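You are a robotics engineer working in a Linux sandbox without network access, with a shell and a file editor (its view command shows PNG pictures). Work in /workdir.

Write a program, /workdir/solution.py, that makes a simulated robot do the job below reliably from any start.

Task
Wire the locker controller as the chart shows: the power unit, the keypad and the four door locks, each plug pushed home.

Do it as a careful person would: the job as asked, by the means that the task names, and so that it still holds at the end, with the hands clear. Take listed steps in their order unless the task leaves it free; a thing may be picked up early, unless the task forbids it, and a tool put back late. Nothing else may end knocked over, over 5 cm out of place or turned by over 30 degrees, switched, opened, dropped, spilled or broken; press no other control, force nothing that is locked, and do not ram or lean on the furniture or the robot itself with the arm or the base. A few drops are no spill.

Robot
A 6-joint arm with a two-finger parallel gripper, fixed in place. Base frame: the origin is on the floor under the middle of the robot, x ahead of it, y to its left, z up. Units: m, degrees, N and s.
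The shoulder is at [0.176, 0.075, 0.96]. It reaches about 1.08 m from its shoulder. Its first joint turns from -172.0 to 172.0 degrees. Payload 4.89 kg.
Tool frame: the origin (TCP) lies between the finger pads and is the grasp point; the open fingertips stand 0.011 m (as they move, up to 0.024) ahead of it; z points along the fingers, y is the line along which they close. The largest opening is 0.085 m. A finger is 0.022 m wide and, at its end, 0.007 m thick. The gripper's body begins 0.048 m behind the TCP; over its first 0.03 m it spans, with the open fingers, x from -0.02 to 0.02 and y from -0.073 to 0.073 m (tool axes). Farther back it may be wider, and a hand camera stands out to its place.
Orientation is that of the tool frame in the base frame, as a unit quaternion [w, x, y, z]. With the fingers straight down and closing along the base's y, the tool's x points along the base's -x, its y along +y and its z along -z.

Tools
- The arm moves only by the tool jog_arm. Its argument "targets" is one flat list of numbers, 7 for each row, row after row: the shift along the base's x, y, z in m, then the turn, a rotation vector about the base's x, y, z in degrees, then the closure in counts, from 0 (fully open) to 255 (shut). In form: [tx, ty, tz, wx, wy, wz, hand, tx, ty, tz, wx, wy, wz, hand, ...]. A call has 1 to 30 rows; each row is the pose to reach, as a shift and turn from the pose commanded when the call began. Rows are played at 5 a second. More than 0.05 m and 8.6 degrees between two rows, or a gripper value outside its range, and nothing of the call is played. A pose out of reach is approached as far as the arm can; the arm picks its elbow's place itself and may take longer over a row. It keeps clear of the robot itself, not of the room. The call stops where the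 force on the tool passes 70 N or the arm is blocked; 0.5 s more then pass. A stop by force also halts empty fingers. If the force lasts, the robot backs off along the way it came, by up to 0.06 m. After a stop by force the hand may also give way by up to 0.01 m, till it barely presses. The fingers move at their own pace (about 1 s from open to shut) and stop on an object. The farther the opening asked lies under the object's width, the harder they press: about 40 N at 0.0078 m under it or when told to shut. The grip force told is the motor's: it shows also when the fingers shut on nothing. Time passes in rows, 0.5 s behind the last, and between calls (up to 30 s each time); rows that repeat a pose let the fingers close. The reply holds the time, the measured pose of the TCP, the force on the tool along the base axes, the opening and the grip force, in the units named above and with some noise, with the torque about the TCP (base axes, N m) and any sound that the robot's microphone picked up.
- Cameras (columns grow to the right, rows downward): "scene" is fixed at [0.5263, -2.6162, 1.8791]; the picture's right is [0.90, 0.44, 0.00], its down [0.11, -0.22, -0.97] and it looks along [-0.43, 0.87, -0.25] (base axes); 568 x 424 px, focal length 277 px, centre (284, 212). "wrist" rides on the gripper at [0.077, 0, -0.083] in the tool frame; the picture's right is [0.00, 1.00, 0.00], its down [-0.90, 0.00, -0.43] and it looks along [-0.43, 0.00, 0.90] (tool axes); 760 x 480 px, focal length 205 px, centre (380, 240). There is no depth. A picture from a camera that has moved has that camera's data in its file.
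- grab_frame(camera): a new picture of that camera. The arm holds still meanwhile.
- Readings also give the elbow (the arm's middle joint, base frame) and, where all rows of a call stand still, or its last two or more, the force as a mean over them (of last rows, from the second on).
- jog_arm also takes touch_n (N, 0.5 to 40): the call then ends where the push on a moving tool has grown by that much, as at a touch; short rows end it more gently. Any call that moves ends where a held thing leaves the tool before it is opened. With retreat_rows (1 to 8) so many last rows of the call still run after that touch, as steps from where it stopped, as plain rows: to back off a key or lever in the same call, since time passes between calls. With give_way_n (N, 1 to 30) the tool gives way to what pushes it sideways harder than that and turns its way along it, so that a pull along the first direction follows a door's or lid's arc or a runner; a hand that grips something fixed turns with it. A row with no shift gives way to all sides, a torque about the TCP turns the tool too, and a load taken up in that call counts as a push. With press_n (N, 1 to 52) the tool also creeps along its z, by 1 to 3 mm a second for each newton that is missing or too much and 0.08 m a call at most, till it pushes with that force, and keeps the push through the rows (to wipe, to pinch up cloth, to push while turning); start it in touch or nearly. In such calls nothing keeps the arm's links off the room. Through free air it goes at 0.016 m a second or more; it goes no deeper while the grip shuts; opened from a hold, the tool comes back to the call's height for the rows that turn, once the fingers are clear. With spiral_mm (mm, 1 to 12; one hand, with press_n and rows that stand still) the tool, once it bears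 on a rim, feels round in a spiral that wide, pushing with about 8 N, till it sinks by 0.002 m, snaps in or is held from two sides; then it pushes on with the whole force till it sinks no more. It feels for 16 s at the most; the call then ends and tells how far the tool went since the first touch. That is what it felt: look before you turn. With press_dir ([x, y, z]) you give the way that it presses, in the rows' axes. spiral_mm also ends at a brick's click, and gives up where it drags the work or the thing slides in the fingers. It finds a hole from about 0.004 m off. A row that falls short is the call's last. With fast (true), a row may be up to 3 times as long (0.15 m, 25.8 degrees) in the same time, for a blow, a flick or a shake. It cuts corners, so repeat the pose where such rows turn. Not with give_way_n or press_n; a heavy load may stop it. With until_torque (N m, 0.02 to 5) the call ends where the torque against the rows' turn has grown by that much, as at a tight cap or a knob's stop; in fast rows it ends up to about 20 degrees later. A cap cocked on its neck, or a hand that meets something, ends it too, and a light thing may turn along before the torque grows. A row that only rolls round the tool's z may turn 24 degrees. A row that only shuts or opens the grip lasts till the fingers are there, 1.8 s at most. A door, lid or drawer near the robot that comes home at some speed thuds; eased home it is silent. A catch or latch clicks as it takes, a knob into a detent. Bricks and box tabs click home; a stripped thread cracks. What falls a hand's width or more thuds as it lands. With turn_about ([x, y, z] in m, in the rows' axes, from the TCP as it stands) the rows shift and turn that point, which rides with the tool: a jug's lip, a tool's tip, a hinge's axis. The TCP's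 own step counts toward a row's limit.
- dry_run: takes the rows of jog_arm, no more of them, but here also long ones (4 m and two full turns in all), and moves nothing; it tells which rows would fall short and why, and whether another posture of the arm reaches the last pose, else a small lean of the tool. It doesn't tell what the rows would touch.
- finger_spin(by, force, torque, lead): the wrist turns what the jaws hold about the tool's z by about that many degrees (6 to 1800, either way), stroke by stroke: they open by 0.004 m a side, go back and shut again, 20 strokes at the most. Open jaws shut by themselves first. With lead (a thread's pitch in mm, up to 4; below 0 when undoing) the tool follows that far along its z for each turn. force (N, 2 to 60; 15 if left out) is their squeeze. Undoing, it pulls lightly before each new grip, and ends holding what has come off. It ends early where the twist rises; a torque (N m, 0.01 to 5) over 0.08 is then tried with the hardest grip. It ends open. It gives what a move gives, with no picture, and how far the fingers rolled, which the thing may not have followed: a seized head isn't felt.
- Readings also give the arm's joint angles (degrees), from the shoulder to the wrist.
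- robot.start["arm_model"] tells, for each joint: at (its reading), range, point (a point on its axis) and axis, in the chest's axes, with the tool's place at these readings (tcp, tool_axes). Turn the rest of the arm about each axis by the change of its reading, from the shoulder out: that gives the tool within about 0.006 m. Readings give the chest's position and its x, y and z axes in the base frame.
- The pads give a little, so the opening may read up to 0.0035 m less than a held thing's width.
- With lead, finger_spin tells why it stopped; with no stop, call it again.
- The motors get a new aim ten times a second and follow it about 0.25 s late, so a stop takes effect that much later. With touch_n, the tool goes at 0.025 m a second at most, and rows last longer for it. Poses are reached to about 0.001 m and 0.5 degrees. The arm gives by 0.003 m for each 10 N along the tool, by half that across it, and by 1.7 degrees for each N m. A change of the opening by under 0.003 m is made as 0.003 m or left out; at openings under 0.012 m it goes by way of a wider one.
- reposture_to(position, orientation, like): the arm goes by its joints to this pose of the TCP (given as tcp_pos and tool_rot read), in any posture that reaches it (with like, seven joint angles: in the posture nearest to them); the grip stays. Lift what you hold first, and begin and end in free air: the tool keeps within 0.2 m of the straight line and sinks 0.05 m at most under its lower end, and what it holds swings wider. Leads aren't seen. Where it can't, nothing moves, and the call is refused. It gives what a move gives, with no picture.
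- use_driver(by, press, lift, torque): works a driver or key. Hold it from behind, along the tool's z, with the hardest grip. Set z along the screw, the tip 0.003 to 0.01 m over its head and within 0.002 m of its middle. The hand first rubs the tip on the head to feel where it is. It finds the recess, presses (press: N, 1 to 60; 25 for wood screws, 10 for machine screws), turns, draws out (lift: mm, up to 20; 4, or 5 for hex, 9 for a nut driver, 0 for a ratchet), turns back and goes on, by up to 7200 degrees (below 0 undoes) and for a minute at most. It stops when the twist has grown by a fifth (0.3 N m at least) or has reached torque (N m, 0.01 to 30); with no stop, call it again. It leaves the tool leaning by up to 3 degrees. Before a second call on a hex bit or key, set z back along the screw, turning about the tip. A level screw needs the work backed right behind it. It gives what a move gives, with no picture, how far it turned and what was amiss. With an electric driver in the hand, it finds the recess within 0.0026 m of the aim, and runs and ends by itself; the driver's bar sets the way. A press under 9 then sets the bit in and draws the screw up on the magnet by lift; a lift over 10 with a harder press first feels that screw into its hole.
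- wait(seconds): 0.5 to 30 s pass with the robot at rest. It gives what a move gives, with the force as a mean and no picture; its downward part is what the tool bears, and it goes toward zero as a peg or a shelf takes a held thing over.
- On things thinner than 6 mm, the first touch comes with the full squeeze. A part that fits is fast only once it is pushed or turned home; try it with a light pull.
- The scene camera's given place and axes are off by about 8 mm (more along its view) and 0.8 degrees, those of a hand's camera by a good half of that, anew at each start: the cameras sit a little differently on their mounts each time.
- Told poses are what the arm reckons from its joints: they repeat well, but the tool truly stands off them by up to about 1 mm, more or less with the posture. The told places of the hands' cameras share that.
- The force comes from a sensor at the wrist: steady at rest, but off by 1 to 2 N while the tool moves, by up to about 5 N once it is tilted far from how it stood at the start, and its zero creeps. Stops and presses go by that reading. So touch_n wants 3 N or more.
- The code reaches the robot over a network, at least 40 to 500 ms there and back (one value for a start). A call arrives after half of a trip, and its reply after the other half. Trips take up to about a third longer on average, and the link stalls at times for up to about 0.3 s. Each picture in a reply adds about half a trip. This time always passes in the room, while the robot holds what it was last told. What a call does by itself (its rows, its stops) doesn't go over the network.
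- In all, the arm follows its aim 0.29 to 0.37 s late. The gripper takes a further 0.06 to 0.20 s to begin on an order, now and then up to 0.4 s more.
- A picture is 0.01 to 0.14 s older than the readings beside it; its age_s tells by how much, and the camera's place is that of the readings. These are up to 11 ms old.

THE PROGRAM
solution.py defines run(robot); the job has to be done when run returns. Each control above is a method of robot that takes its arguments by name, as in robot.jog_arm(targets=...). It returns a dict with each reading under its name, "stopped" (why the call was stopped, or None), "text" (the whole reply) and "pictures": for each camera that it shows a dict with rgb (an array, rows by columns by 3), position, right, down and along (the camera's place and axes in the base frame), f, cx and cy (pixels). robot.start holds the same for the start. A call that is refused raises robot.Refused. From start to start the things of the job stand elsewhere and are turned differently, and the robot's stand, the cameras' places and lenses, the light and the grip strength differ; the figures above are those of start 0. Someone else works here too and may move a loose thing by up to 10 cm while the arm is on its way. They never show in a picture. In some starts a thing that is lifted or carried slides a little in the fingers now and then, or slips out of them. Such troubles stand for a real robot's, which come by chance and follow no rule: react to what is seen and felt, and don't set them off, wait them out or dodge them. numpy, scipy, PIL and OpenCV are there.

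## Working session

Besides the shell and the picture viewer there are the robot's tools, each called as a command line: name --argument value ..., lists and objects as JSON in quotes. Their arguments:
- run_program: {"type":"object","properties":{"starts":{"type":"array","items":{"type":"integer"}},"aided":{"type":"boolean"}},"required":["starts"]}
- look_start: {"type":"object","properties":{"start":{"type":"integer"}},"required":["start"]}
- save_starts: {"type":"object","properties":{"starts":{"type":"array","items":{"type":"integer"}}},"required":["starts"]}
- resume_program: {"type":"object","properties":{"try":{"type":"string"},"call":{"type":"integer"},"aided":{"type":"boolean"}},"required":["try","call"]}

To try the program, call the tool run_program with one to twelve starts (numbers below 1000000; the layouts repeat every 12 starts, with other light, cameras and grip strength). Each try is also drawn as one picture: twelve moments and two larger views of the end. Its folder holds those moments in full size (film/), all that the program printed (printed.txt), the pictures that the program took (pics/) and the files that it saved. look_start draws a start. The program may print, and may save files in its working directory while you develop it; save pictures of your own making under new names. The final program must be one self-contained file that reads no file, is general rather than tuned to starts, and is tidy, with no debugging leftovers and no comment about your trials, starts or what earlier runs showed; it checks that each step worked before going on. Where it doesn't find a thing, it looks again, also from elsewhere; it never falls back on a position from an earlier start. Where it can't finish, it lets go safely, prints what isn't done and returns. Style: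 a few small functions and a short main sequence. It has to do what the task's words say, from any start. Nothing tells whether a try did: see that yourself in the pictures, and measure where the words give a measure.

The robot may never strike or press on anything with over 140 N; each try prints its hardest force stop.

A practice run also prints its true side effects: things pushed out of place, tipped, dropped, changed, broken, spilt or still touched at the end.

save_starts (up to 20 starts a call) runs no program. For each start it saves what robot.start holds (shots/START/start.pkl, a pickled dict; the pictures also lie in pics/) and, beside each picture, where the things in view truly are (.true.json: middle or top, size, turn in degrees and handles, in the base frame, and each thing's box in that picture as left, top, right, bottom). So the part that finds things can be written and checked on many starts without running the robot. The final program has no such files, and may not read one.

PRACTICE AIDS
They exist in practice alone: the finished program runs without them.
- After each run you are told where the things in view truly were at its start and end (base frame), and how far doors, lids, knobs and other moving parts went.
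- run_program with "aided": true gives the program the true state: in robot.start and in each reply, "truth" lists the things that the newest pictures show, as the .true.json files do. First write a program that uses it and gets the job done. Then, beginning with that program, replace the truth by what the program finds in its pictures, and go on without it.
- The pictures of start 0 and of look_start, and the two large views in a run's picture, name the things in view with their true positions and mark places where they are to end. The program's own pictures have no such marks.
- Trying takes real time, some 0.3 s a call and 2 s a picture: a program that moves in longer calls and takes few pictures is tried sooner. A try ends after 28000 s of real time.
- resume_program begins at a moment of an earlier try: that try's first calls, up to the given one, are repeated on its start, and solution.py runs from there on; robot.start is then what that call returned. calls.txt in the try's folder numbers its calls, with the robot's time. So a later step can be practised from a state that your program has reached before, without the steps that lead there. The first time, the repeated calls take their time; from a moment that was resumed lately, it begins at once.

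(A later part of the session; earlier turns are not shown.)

```bash
cd /workdir && cat build.py && cat part1.py
```

```text
import sys,re
s=''.join(open(f'/workdir/part{k}.py').read() for k in (1,2,3))
if 'final' in sys.argv:
    s=''.join(l for l in s.splitlines(True) if not l.rstrip().endswith('# DEV'))
else:
    s+=open('/workdir/debug.py').read()
    for a in sys.argv[1:]: s+='\n'+open(a).read()
open('/workdir/solution.py','w').write(s); compile(s,'s','exec'); print(len(s.splitlines()),'lines')
"""Wires the locker controller as its chart shows.

Work is done in the bench frame: the origin is on the bench top under the middle of the
controller's front, x points into the sockets, y to the left, z up. Poses are 4x4 matrices.
A plug's frame sits in the middle of its body, with x toward its pin.
"""
import functools
import itertools
from collections import Counter, namedtuple

import cv2
import numpy as np
from numpy.linalg import inv, norm
from scipy import ndimage
from scipy.optimize import least_squares, linear_sum_assignment
from scipy.spatial.transform import Rotation

# The equipment, in m. Socket offsets only centre the search for each socket.
SOCKETS = {
    "power unit": (0.39, "round"), "lock 1": (0.275, "square"), "lock 2": (0.185, "square"),
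    "POWER": (0.10, "round"), "A": (0.06, "square"), "B": (0.02, "square"),
    "C": (-0.02, "square"), "D": (-0.06, "square"), "KEYS": (-0.10, "flat"),
    "lock 3": (-0.185, "square"), "lock 4": (-0.275, "square"), "keypad": (-0.39, "flat"),
}
MOUTH = {"round": (0.0062, 0.0062), "square": (0.0128, 0.0092), "flat": (0.0132, 0.0057)}
SOCKET_HEIGHT, DEVICE_HEIGHT = 0.032, 0.050
LID = (0.076, 0.246)


# ---------------------------------------------------------------- geometry

def pose(position=(0, 0, 0), yaw=0.0, pitch=0.0, roll=0.0):
    matrix = np.eye(4)
    matrix[:3, :3] = Rotation.from_euler("ZYX", [yaw, pitch, roll], degrees=True).as_matrix()
    matrix[:3, 3] = position
    return matrix


def hand(position, yaw=0.0, lean=0.0):
    """Fingers down and leaning forward along yaw, with the camera behind them."""
    return pose(position, yaw, 180 - lean)


def twist(vector):
    """The pose of a shift (m) followed by a rotation vector (rad)."""
    matrix = pose(vector[:3])
    matrix[:3, :3] = Rotation.from_rotvec(vector[3:6]).as_matrix()
    return matrix


def turned(matrix, point, yaw):
    """A pose, turned about the vertical through a point."""
    return pose(point, yaw) @ pose(-point) @ matrix


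def heading(vector):
    return np.degrees(np.arctan2(vector[1], vector[0]))


def apply(matrix, points):
    return np.asarray(points) @ matrix[:3, :3].T + matrix[:3, 3]


class View(namedtuple("View", "rgb camera f centre shares", defaults=[None])):
    """A picture with its camera's pose and, once tinted, each pixel's share of each lead's colour."""

    def moved(self, before=np.eye(4), after=np.eye(4)):
        return self._replace(camera=before @ self.camera @ after)

    def project(self, points):
        local = (points - self.camera[:3, 3]) @ self.camera[:3, :3]
        return self.centre + self.f * local[..., :2] / np.maximum(local[..., 2:], 1e-6)

    def rays(self, pixels):
        local = np.insert((pixels - self.centre) / self.f, 2, 1.0, axis=-1)
        return local / norm(local, axis=-1, keepdims=True) @ self.camera[:3, :3].T

    def sample(self, points, image=None):
        """What the picture shows at a grid of points."""
        pixels = self.project(points).clip(-9, 9999).astype(np.float32)
        image = self.rgb if image is None else image
        return cv2.remap(image.astype(np.float32), pixels[..., 0], pixels[..., 1], cv2.INTER_LINEAR)


def grid(xs, ys, zs):
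    """Points of a plane: one of the three arguments is a number."""
    return np.stack(np.meshgrid(xs, ys, zs, indexing="ij"), -1).squeeze()


def view_of(picture):
    camera = pose(picture["position"])
    camera[:3, :3] = Rotation.from_matrix(np.c_[picture["right"], picture["down"], picture["along"]]).as_matrix()
    return View(picture["rgb"], camera, picture["f"], np.array([picture["cx"], picture["cy"]]) - 0.5)


# ---------------------------------------------------------------- devices and chart

def green_mask(rgb):
    red, green, blue = np.moveaxis(cv2.GaussianBlur(rgb.astype(np.float32), (0, 0), 0.8) + 4, -1, 0)
    return ((green ** 2 > 1.7 * red * blue) & (green > 1.15 * red)).astype(np.uint8)


def find_controller(view):
    """The bench frame as the controller's green lid gives it, or None. The lid's size tells its depth."""
    step, eye = 0.002, view.camera[:3, 3]
    points = grid(np.arange(-0.6, 1.3, step), np.arange(-1.3, 1.3, step), 0.8)
    mask = cv2.morphologyEx(green_mask(view.sample(points)), cv2.MORPH_CLOSE, np.ones((5, 5)))
    found = []
    for contour in cv2.findContours(mask, cv2.RETR_EXTERNAL, cv2.CHAIN_APPROX_NONE)[0]:
        corners = points[0, 0] + step * np.c_[cv2.boxPoints(cv2.minAreaRect(contour))[:, ::-1], np.zeros(4)]
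        short, long = sorted(np.diff(corners[:3], axis=0), key=norm)
        scale = LID[1] / max(norm(long), step)
        misfit = abs(scale * norm(short) - LID[0])
        if 0.8 < scale < 1.25 and misfit < 0.015:
            middle = eye + scale * (corners.mean(0) - eye)
            inward = short / norm(short) * np.sign(short @ middle)
            front = middle - inward * (LID[0] / 2 + 0.003) - (0, 0, DEVICE_HEIGHT)
            found.append((misfit, pose(front, heading(inward))))
    return min(found, key=lambda item: item[0])[1] if found else None


def socket_template(kind, dark_face, step):
    y, z = np.meshgrid(np.arange(-0.011, 0.0111, step), np.arange(-0.008, 0.0081, step), indexing="ij")
    width, height = MOUTH[kind]
    outside = np.hypot(y, z) - width / 2 if kind == "round" else np.maximum(abs(y) - width / 2, abs(z) - height / 2)
    shade = np.where(outside < 0, 0.0, np.where(outside < 0.001, 1.0, 0.07 if dark_face else 0.85))
    return ndimage.gaussian_filter(shade, 0.0005 / step).astype(np.float32)


def spot_socket(view, name, guess, reach):
    """The pixel of a socket's middle, looked for within reach of guess, or None."""
    step = 0.00025
    ray = guess - view.camera[:3, 3]
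    pixel = view.project(guess)
    if norm(ray) > 0.27 or ray[0] < 0.5 * norm(ray) or not (
            40 < pixel[0] < 720 and 25 < pixel[1] < 232 + 0.3 * max(abs(pixel[0] - 380) - 50, 0)):
        return None
    kind = SOCKETS[name][1]
    template = socket_template(kind, name.isupper() or name == "keypad", step)
    ys, zs = (guess[k] + np.arange(-reach - half, reach + half, step) for k, half in ((1, 0.011), (2, 0.008)))
    face = cv2.GaussianBlur(view.sample(grid(guess[0], ys, zs)).mean(-1), (0, 0), 1.0)
    score = cv2.matchTemplate(face, template, cv2.TM_CCOEFF_NORMED)
    peak = np.unravel_index(score.argmax(), score.shape)
    if score[peak] < 0.6 or min(peak) < 2 or min(np.subtract(score.shape, peak)) < 3:
        return None
    row, column = np.add(ndimage.center_of_mass(np.maximum(score - 0.85 * score[peak], 0)),
                         np.subtract(template.shape, 1) / 2)
    return view.project(np.array([guess[0], ys[0] + row * step, zs[0] + column * step]))


def adjust(views, sockets, mount, reach):
    """Refines the sockets' places together with the way the camera sits on its mount."""
    sightings = []
    for index, view in enumerate(views):
        for number, name in enumerate(SOCKETS):
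            pixel = spot_socket(view.moved(after=twist(mount)), name, sockets[number], reach)
            if pixel is not None:
                sightings.append((index, number, *pixel))
    sightings = np.array(sightings).reshape(-1, 4)
    which_view, which_socket = sightings[:, :2].astype(int).T

    def errors(unknowns):
        places = unknowns[6:].reshape(-1, 3)
        pixels = np.array([view.moved(after=twist(unknowns[:6])).project(places) for view in views])
        return np.r_[(pixels[which_view, which_socket] - sightings[:, 2:]).ravel(),
                     20 * unknowns[:6], 2 * (places - sockets).ravel()]

    fit = least_squares(errors, np.r_[mount, sockets.ravel()], loss="soft_l1", f_scale=0.3, x_scale=0.001)
    misses = norm(fit.fun[:2 * len(sightings)].reshape(-1, 2), axis=1)
    support = np.bincount(which_socket[misses < 1.0], minlength=len(SOCKETS))
    return fit.x[6:].reshape(-1, 3), fit.x[:6], support


def row_frame(sockets):
    """The bench frame that a row of sockets gives."""
    slope, offset = np.polyfit(sockets[:, 1], sockets[:, 0], 1)
    middle = sockets[[name.isupper() for name in SOCKETS]].mean(0)
    return pose([offset + slope * middle[1], middle[1], sockets[:, 2].mean() - SOCKET_HEIGHT],
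                -np.degrees(np.arctan(slope)))


GLYPHS = {"A": ".###. .###. ##.## ##.## ##### ##### ##.##", "B": "####. ##.## ##.## ####. ##.## ##.## #####",
          "C": ".###. ##.## ##.## ##... ##.## ##.## .###.", "D": "####. ##.## ##.## ##.## ##.## ##.## ####."}


def letter_on(view, hull):
    """The white letter on one of the chart's green tags, upright and scaled to 10 x 14."""
    corners = cv2.approxPolyN(hull, 4).reshape(4, 2).astype(np.float32)
    offsets = corners - corners.mean(0)
    corners = corners[np.argsort(np.arctan2(offsets[:, 1], offsets[:, 0]))]
    warp = cv2.getPerspectiveTransform(corners, np.float32([[240, 90], [0, 90], [0, 0], [240, 0]]))
    tag = cv2.warpPerspective(view.rgb[..., 0].astype(np.float32), warp, (240, 90), flags=cv2.INTER_CUBIC)[7:-7, 70:-70]
    rows, columns = np.nonzero(tag > (np.median(tag) + np.percentile(tag, 97)) / 2)
    letter = tag[rows.min():rows.max() + 1, columns.min():columns.max() + 1]
    return cv2.resize(letter, (10, 14), interpolation=cv2.INTER_AREA)


def letter_tags(view):
    """The outlines of the chart's green tags that bear a single letter, from top to bottom."""
    green = green_mask(view.rgb)
    whole = cv2.morphologyEx(green, cv2.MORPH_CLOSE, np.ones((1, 25)))
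    tags = []
    for contour in cv2.findContours(whole, cv2.RETR_EXTERNAL, cv2.CHAIN_APPROX_NONE)[0]:
        hull = cv2.convexHull(contour)
        left, top, width, height = cv2.boundingRect(hull)
        band = green[top + height // 3:top + 2 * height // 3, left:left + width]
        if 500 < cv2.contourArea(hull) < 12000 and 1.4 < width / height < 4.5 and 0.6 < band.min(0).mean() < 0.93:
            tags.append((top + height / 2, hull))
    return [hull for _, hull in sorted(tags, key=lambda tag: -tag[0])]


def read_chart(view):
    """The letters beside LOCK 1 to LOCK 4, or None."""
    tags = letter_tags(view)
    if len(tags) != 4:
        return None
    glyphs = [np.kron([[c == "#" for c in row] for row in rows.split()], np.ones((2, 2))) for rows in GLYPHS.values()]
    glyphs = np.array([ndimage.gaussian_filter(glyph, 1.0, mode="constant").ravel() for glyph in glyphs])
    letters = np.array([letter_on(view, tag).ravel() for tag in tags])
    likeness = np.corrcoef(letters - letters.mean(0), glyphs - glyphs.mean(0))[:4, 4:]
    rows, columns = linear_sum_assignment(-likeness)
    log("likeness", likeness[rows, columns].round(2), np.sort(likeness, 1)[:, -2].round(2))  # DEV
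    return [list(GLYPHS)[k] for k in columns] if likeness[rows, columns].min() > 0.2 else None
```

```bash
cd /workdir && cat part2.py && cat debug.py && cat x2.py
```

```text
# ---------------------------------------------------------------- plugs

# Each lead's look against the bench top: log red/green, log blue/green, half the log brightness.
TINTS = {"black": (0.145, -0.09, -0.38), "white": (0.16, -0.16, 0.22), "red": (1.08, -0.21, -0.16),
         "yellow": (0.36, -1.27, -0.02), "green": (-0.51, -0.54, -0.18), "blue": (-0.21, 0.40, -0.09)}
COLOURED = ("red", "yellow", "green", "blue")
PINS = {"round": (0.009, 0.005, 0.005), "square": (0.012, 0.0113, 0.0078), "flat": (0.008, 0.011, 0.0045)}
BODY = np.array([0.028, 0.016, 0.015])
TAIL = -0.026

Plug = namedtuple("Plug", "colour pose score")


def pin_of(colour):
    return PINS[{"black": "round", "white": "flat"}.get(colour, "square")]


def box(size, middle=(0, 0, 0)):
    return np.array(list(itertools.product((-0.5, 0.5), repeat=3))) * size + middle


def ring(x, radius):
    return [(x, radius * np.cos(angle), radius * np.sin(angle)) for angle in np.arange(8) * np.pi / 4]


RELIEF = ring(-BODY[0] / 2, 0.005) + ring(TAIL, 0.0023)
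STUB = ring(TAIL, 0.0023) + ring(TAIL - 0.012, 0.0023)


def tinted(view):
    """The view with its colour shares, judged against the bench top around each pixel."""
    logs = np.log(cv2.GaussianBlur(view.rgb.astype(np.float32), (0, 0), 0.6) + 8)
    tints = logs @ np.float32([[1, 0, 1 / 6], [-1, -1, 1 / 6], [0, 1, 1 / 6]])
    coarse = cv2.resize(tints, None, fx=0.125, fy=0.125, interpolation=cv2.INTER_AREA)
    rays = view.rays(grid(np.arange(4, tints.shape[0], 8), np.arange(4, tints.shape[1], 8), 0)[..., 1::-1])
    hits = view.camera[:3, 3] + rays * view.camera[2, 3] / np.maximum(-rays[..., 2:], 1e-6)
    bench = (hits[..., 0] > -0.29) & (hits[..., 0] < -0.01) & (abs(hits[..., 1]) < 0.6)
    bench[30:] = False
    usual = np.median(coarse[bench] if bench.any() else coarse.reshape(-1, 3), axis=0)
    bare = (bench & (norm(coarse - usual, axis=-1) < 0.12)).astype(np.float32)[..., None]
    local = (ndimage.gaussian_filter(coarse * bare, (5, 5, 0)) + 0.02 * usual) / (
        ndimage.gaussian_filter(bare, (5, 5, 0)) + 0.02)
    tints -= cv2.resize(local, tints.shape[1::-1])
    return view._replace(shares={colour: share(tints, colour) for colour in TINTS})


def share(tints, colour):
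    """How much of a pixel has this colour, from 0 to 1. Black is told from shadow mainly by its hue."""
    weights = np.float32([1, 1, 0.5 if colour == "black" else 1])
    tints, axis = tints * weights, np.float32(TINTS[colour]) * weights
    along = tints @ axis / (axis @ axis)
    across = norm(tints - along[..., None] * axis, axis=-1) / norm(axis)
    return np.clip((along - 0.3) / 0.4, 0, 1) * np.clip(3.5 - 5 * across / np.maximum(along, 0.8), 0, 1)


def foreign(view, colour, among=TINTS):
    """How much of each pixel belongs to other leads."""
    return np.minimum(sum(view.shares[other] for other in among if other != colour), 1)


def cover(view, points, pixels, rim=0.0):
    """How much of each pixel a convex body covers, from 0 to 1. rim rounds it out, in m."""
    corners = view.project(points)
    corners = corners[cv2.convexHull(corners.astype(np.float32), returnPoints=False).ravel()]
    edges = np.roll(corners, -1, axis=0) - corners
    normals = edges[:, ::-1] * (1, -1) / (norm(edges, axis=1, keepdims=True) + 1e-9)
    outside = (np.tensordot(normals, pixels, (1, 2)) - (corners * normals).sum(1)[:, None, None]).max(0)
    scale = view.f / max((points[0] - view.camera[:3, 3]) @ view.camera[:3, 2], 0.01)
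    return 0.5 - 0.5 * np.tanh((outside - rim * scale) / 0.6)


def drawing(view, colour, plug_pose, pixels):
    """One layer for each part of a plug that has a shade of its own."""
    def part(points, rim=0.0):
        return cover(view, apply(plug_pose, points), pixels, rim)

    length, width, height = pin_of(colour)
    toward = np.sign(apply(inv(plug_pose), view.camera[:3, 3])[0])
    pin = [part(box((length, width, height), ((BODY[0] + length) / 2, 0, 0))),
           part(box((length - 0.001, width, 0), ((BODY[0] + length - 0.001) / 2, 0, height / 2)))]
    body = [part(box(BODY - 0.002), 0.0008), part(box((0, 0.015, 0.014), (toward * 0.0137, 0, 0))),
            part(box((0.0262, 0.0147, 0), (0, 0, 0.007)))]
    relief = [part(RELIEF)]
    near, far = (pin, relief) if toward > 0 else (relief, pin)
    return np.dstack([layer * (1 - body[0]) for layer in far] + [layer * (1 - near[0]) for layer in body] + near)


def detail(image, blur):
    """The image without its grain and its soft shadows."""
    image = image.astype(np.float64)
    return cv2.GaussianBlur(image, (0, 0), blur) - cv2.GaussianBlur(image, (0, 0), 2 * blur + 1.2)


def patch(view, colour, plug_pose, blur, half_width, pin=True):
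    """The pixels round a plug, which of them count, and their detail."""
    ahead = pin_of(colour)[0] if pin else -0.011
    region = apply(plug_pose, box((0.044 + ahead, 2 * half_width, 0.019), (ahead / 2, 0, 0)))
    corners, size = view.project(region), view.rgb.shape[1::-1]
    left, top = np.clip(corners.min(0) - 4, 0, np.subtract(size, 9)).astype(int)
    right, bottom = np.clip(corners.max(0) + 5, (left + 9, top + 9), size).astype(int)
    pixels = np.dstack(np.meshgrid(np.arange(left, right), np.arange(top, bottom))).astype(float)
    cord = cover(view, apply(plug_pose, ring(TAIL + 0.002, 0.004) + ring(TAIL - 0.02, 0.009)), pixels)
    metal = cover(view, apply(plug_pose, box((0.016, 0.014, 0.01), (0.021, 0, 0))), pixels)
    others = foreign(view, colour, COLOURED)[top:bottom, left:right]
    others += (colour != "white") * view.shares["white"][top:bottom, left:right] * (1 - metal)
    keep = (cover(view, region, pixels) > 0.5) & (cord < 0.5) & ~ndimage.binary_dilation(others > 0.5, iterations=3)
    return pixels, keep, detail(view.rgb[top:bottom, left:right], blur)[keep]


def fit_plug(views, colour, guess, spread, blurs=(0.8,), half_width=0.012, pin=True):
    """Fits a plug's drawing to pictures. spread: how far off the guess may be (x, y, z, roll, pitch, yaw)."""
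    spread = np.array(spread)
    free, change = np.flatnonzero(spread), np.zeros(6)

    def misfits(values):
        change[free] = values
        errors = []
        for view, (pixels, keep, seen) in zip(views, patches):
            drawn = detail(drawing(view, colour, guess @ twist(change), pixels), blur)[keep]
            shades = np.linalg.solve(drawn.T @ drawn + 0.01 * np.eye(6), drawn.T @ seen)
            errors.append((drawn @ shades - seen).ravel() / (seen.std() + 1e-6))
        return np.concatenate(errors + [1.5 * values / spread[free]])

    for blur in blurs:
        patches = [patch(view, colour, guess @ twist(change), blur, half_width, pin) for view in views]
        if min(len(seen) for _, _, seen in patches) < 60:
            return Plug(colour, guess, 0.0)
        fit = least_squares(misfits, change[free], x_scale=spread[free], loss="soft_l1", max_nfev=10, ftol=1e-3)
        errors = misfits(fit.x)[:-len(free)]
    return Plug(colour, guess @ twist(change), 1 - np.mean(errors ** 2))


def on_top(view, plug_pose, shares):
    """The mean of a colour's shares over a plug's top."""
    top = grid(np.arange(-0.011, 0.0111, 0.002), np.arange(-0.006, 0.0061, 0.002), 0.0065)
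    return view.sample(apply(plug_pose, top), shares).mean()


def outline_matches(view, colour, spot):
    """For each turn, the flat-lying plug near spot that best fills its colour's patch. Other leads may hide parts."""
    middle = np.array([*spot, BODY[2] / 2])
    scale = view.f / ((middle - view.camera[:3, 3]) @ view.camera[:3, 2])
    half, slack = int(0.048 * scale), int(0.018 * scale)
    span = np.arange(-half - slack, half + slack + 1)
    pixels = (view.project(middle) + np.dstack(np.meshgrid(span, span))).astype(np.float32)
    own, hidden = (cv2.remap(image, pixels, None, cv2.INTER_LINEAR)
                   for image in (view.shares[colour], foreign(view, colour)))
    for yaw in range(0, 360, 8):
        parts = [cover(view, apply(pose(middle, yaw), points), pixels[slack:-slack, slack:-slack])
                 for points in (box(BODY), RELIEF, STUB)]
        inside = np.max(parts, axis=0).astype(np.float32)
        rim = cv2.dilate(inside, None, iterations=max(round(0.004 * scale), 2)) - cv2.dilate(inside, None)
        scores = (cv2.matchTemplate(own - 0.6 * (1 - own) * (1 - hidden), inside / inside.sum(), cv2.TM_CCORR)
                  - cv2.matchTemplate(own, rim / rim.sum(), cv2.TM_CCORR))
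        _, score, _, peak = cv2.minMaxLoc(scores)
        ray = view.rays(view.project(middle) + peak - slack)
        yield Plug(colour, pose(view.camera[:3, 3] + ray * (middle[2] - view.camera[2, 3]) / ray[2], yaw), score)


def lying_plug(view, colour, spot):
    """The plug of this colour that lies on the bench at about this spot."""
    matches = sorted(outline_matches(view, colour, spot), key=lambda match: -match.score)
    reverse = next(match for match in matches if match.pose[:3, 0] @ matches[0].pose[:3, 0] < -0.8)
    plugs = []
    for match in (matches[0], reverse):
        plug = fit_plug([view], colour, match.pose, (0.004, 0.002, 0, 0, 0, 0.1), (1.6, 0.8))
        plugs.append(plug._replace(score=match.score * (0.5 + plug.score)))
    return max(plugs, key=lambda plug: plug.score)


def in_sight(view, points):
    """Whether points show in the picture, clear of the fingers."""
    column, row = np.moveaxis(view.project(points), -1, 0)
    return (column > 12) & (column < 748) & (row > 10) & (row < 236 + 0.4 * np.maximum(abs(column - 380) - 50, 0))


def find_plugs(view, colour, middle, radius):
    """The loose plugs of one colour within radius of middle."""
    step = 0.002
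    span = np.arange(-radius, radius, step)
    points = grid(middle[0] + span, middle[1] + span, 0.010)
    seen = view.sample(points, view.shares[colour]) * (in_sight(view, points) & (abs(points[..., 0] + 0.148) < 0.14))
    blobs = ndimage.gaussian_filter(seen, 0.005 / step) - ndimage.gaussian_filter(seen, 0.018 / step)
    peaks = np.argwhere((blobs == ndimage.maximum_filter(blobs, 11)) & (blobs > 0.26))
    peaks = sorted(peaks, key=lambda peak: -blobs[tuple(peak)])[:4]
    plugs = [lying_plug(view, colour, points[tuple(peak)][:2]) for peak in peaks]
    return [plug for plug in plugs if plug.score > 0.26 and plug.pose[0, 3] + 0.018 * abs(plug.pose[0, 0]) < 0]


def resting(plug):
    """The plug set flat on the bench, or on one edge of its body, unless it clearly lies higher."""
    pitch = -np.degrees(np.arcsin(plug.pose[2, 0]))
    if plug.pose[2, 3] > BODY[2] / 2 + 0.0025:
        return plug
    pitch = 0 if -4 < pitch < 1.5 else pitch
    height = BODY[2] / 2 + BODY[0] / 2 * abs(np.sin(np.radians(pitch)))
    return plug._replace(pose=pose((*plug.pose[:2, 3], height), heading(plug.pose[:, 0]), pitch))


def room_on_bench(view, colour, middle):
    """Points on the open bench round middle, and how far each is from other leads."""
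    step = 0.002
    points = grid(np.arange(-0.26, -0.06, step), middle[1] + np.arange(-0.2, 0.2, step), 0.003)
    busy = (view.sample(points, foreign(view, colour)) > 0.5) | ~in_sight(view, points)
    return points.reshape(-1, 3), step * ndimage.distance_transform_edt(np.pad(~busy, 1))[1:-1, 1:-1].ravel()


def free_cord(view, colour, place):
    """A pose along the lead's cord, a little way from place and with room for the fingers, or None."""
    points, room = room_on_bench(view, colour, place)
    on_cord = view.sample(points.reshape(100, -1, 3), view.shares[colour]).ravel() > 0.7
    away = norm(points - place, axis=1)
    merit = np.where(on_cord & (away > 0.045) & (room > 0.008), np.minimum(room, 0.024) - 0.1 * abs(away - 0.07), -1)
    stretch = points[on_cord & (norm(points - points[merit.argmax()], axis=1) < 0.012)]
    if merit.max() == -1 or len(stretch) < 8:
        return None
    along = np.linalg.svd(stretch - stretch.mean(0))[2][0]
    return pose(stretch.mean(0), heading(along if along[0] > 0 else -along))


import pickle
LOG = []
def log(*a):
    LOG.append(" ".join(map(str, a)))
def show(p):
    return f"{p.colour}({p.pose[0,3]*1000:.0f},{p.pose[1,3]*1000:.0f},{heading(p.pose[:,0]):.0f}d s{p.score:.2f})"
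def show_rel(m):
    e = Rotation.from_matrix(m[:3, :3]).as_euler("ZYX", degrees=True)
    return f"[{m[0,3]*1000:.1f} {m[1,3]*1000:.1f} {m[2,3]*1000:.1f} y{e[0]:.1f} p{e[1]:.1f} r{e[2]:.1f}]"
def odd_text(arm):
    skip = ("clock", "tcp_pos", "tool_rot", "contact_force", "mean force", "torque", "opening", "finger_force", "joint", "elbow", "chest")
    return " | ".join(l for l in arm.reading["text"].split("\n") if not l.startswith(skip))
def true_rel(arm, plug):
    T = [t for t in arm.robot.truth if t["name"] == plug.colour + " plug"]
    if not T: return "-"
    m = inv(arm.bench @ plug.pose)
    t = min(T, key=lambda t: norm(apply(m, t["centre"])))
    e = apply(m, t["centre"]) * 1000 - ({"black": -1, "white": -1.5}.get(plug.colour, 0.5) + 1, 0, 0)
    return f"[{e[0]:.1f} {e[1]:.1f} {e[2]:.1f} y{(t['yaw'] + 90 - heading((arm.bench @ plug.pose)[:, 0]) + 180) % 360 - 180:.0f} t{t.get('tilt', 0)}]"
class Recorder:
    def __init__(s, robot):
        s.r, s.start, s.Refused, s.truth, s.shots, s.last, s.info, s.n = robot, robot.start, robot.Refused, [], [], robot.start, {}, 0
    def jog_arm(s, **k):
        s.n += 1; s.last = s.r.jog_arm(**k)
        if "heard" in s.last["text"] and "heard: snap\n" not in s.last["text"] + "\n": log("   heard", s.last["text"].partition("heard:")[2][:60].split("\n")[0], "call", s.n)
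        return s.last
    def wait(s, **k):
        s.n += 1; s.last = s.r.wait(**k); return s.last
    def grab_frame(s, **k):
        s.n += 1; r = s.r.grab_frame(**k); s.truth = r.get("truth", [])
        import sys
        pic = dict(r["pictures"]["wrist"]); pic["rgb"] = cv2.imencode(".png", pic["rgb"])[1]
        s.shots.append(dict(call=s.n, where=sys._getframe(2).f_code.co_name, line=len(LOG), pic=pic, truth=s.truth,
                            reading={k: v for k, v in s.last.items() if k not in ("pictures", "truth", "arm_model")}))
        return r
    def note(s, **k): s.info.update(k)
    def save(s): open("log.txt", "w").write("\n".join(LOG) + "\n"); print("failures", sum("FAILED" in l for l in LOG)); pickle.dump(dict(s.info, shots=s.shots, log=LOG), open("rec.pkl", "wb"))
def run(robot):
    robot = Recorder(robot)
    arm = Arm(robot); arm.bench, arm.mount = BENCH, MOUNT
    def see(t):
        arm.look(); log("  ", t, arm.reading["opening"], arm.force().round(1), show_rel(arm.tool() @ inv(grasp)), "truth", true_rel(arm, Plug("green", arm.tool() @ inv(grasp), 1)), "anchor", norm((arm.tool() @ inv(grasp))[:3, 3] - anchor).round(3))
    try:
        robot.note(bench=arm.bench, mount=arm.mount, sockets=SOCK)
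        plug = Plug("green", pose((-0.0846, -0.0565, 0.0075), 55.8), 1)
        anchor = SOCK["lock 3"] - (0.04, 0, 0)
        for k in range(3):
            arm.closure = AJAR
            arm.move(pose((0, 0, 0.12)) @ plug.pose @ hold(10)); arm.look()
            plug, view = close_look(arm, plug, SOCK["A"], [])
            grasp = hold(0)
            log("#")
            w = take(arm, plug.pose @ grasp); see("taken")
            if w > 0.0156 or k == 2: break
            arm.shift((0, 0, 0.03))
            way = pose(anchor, 110)
            arm.move(way @ pose((0.28, 0, 0)) @ grasp); see("start")
            for d in (0.31, 0.33, 0.35, 0.37, 0.39, 0.41, 0.43):
                ok = arm.move(way @ pose((d, 0, 0)) @ grasp, step=0.002, touch_n=3.5); see("pull")
                if not ok: break
            arm.move(pose((0, 0, -0.012)) @ arm.tool() @ pose((0.005, 0, 0))); see("slack")
            plug = plug._replace(pose=pose((0, 0, -0.012)) @ arm.tool() @ inv(grasp))
            arm.grip(OPEN); see("open")
            let_go(arm)
    finally:
        robot.save()
```

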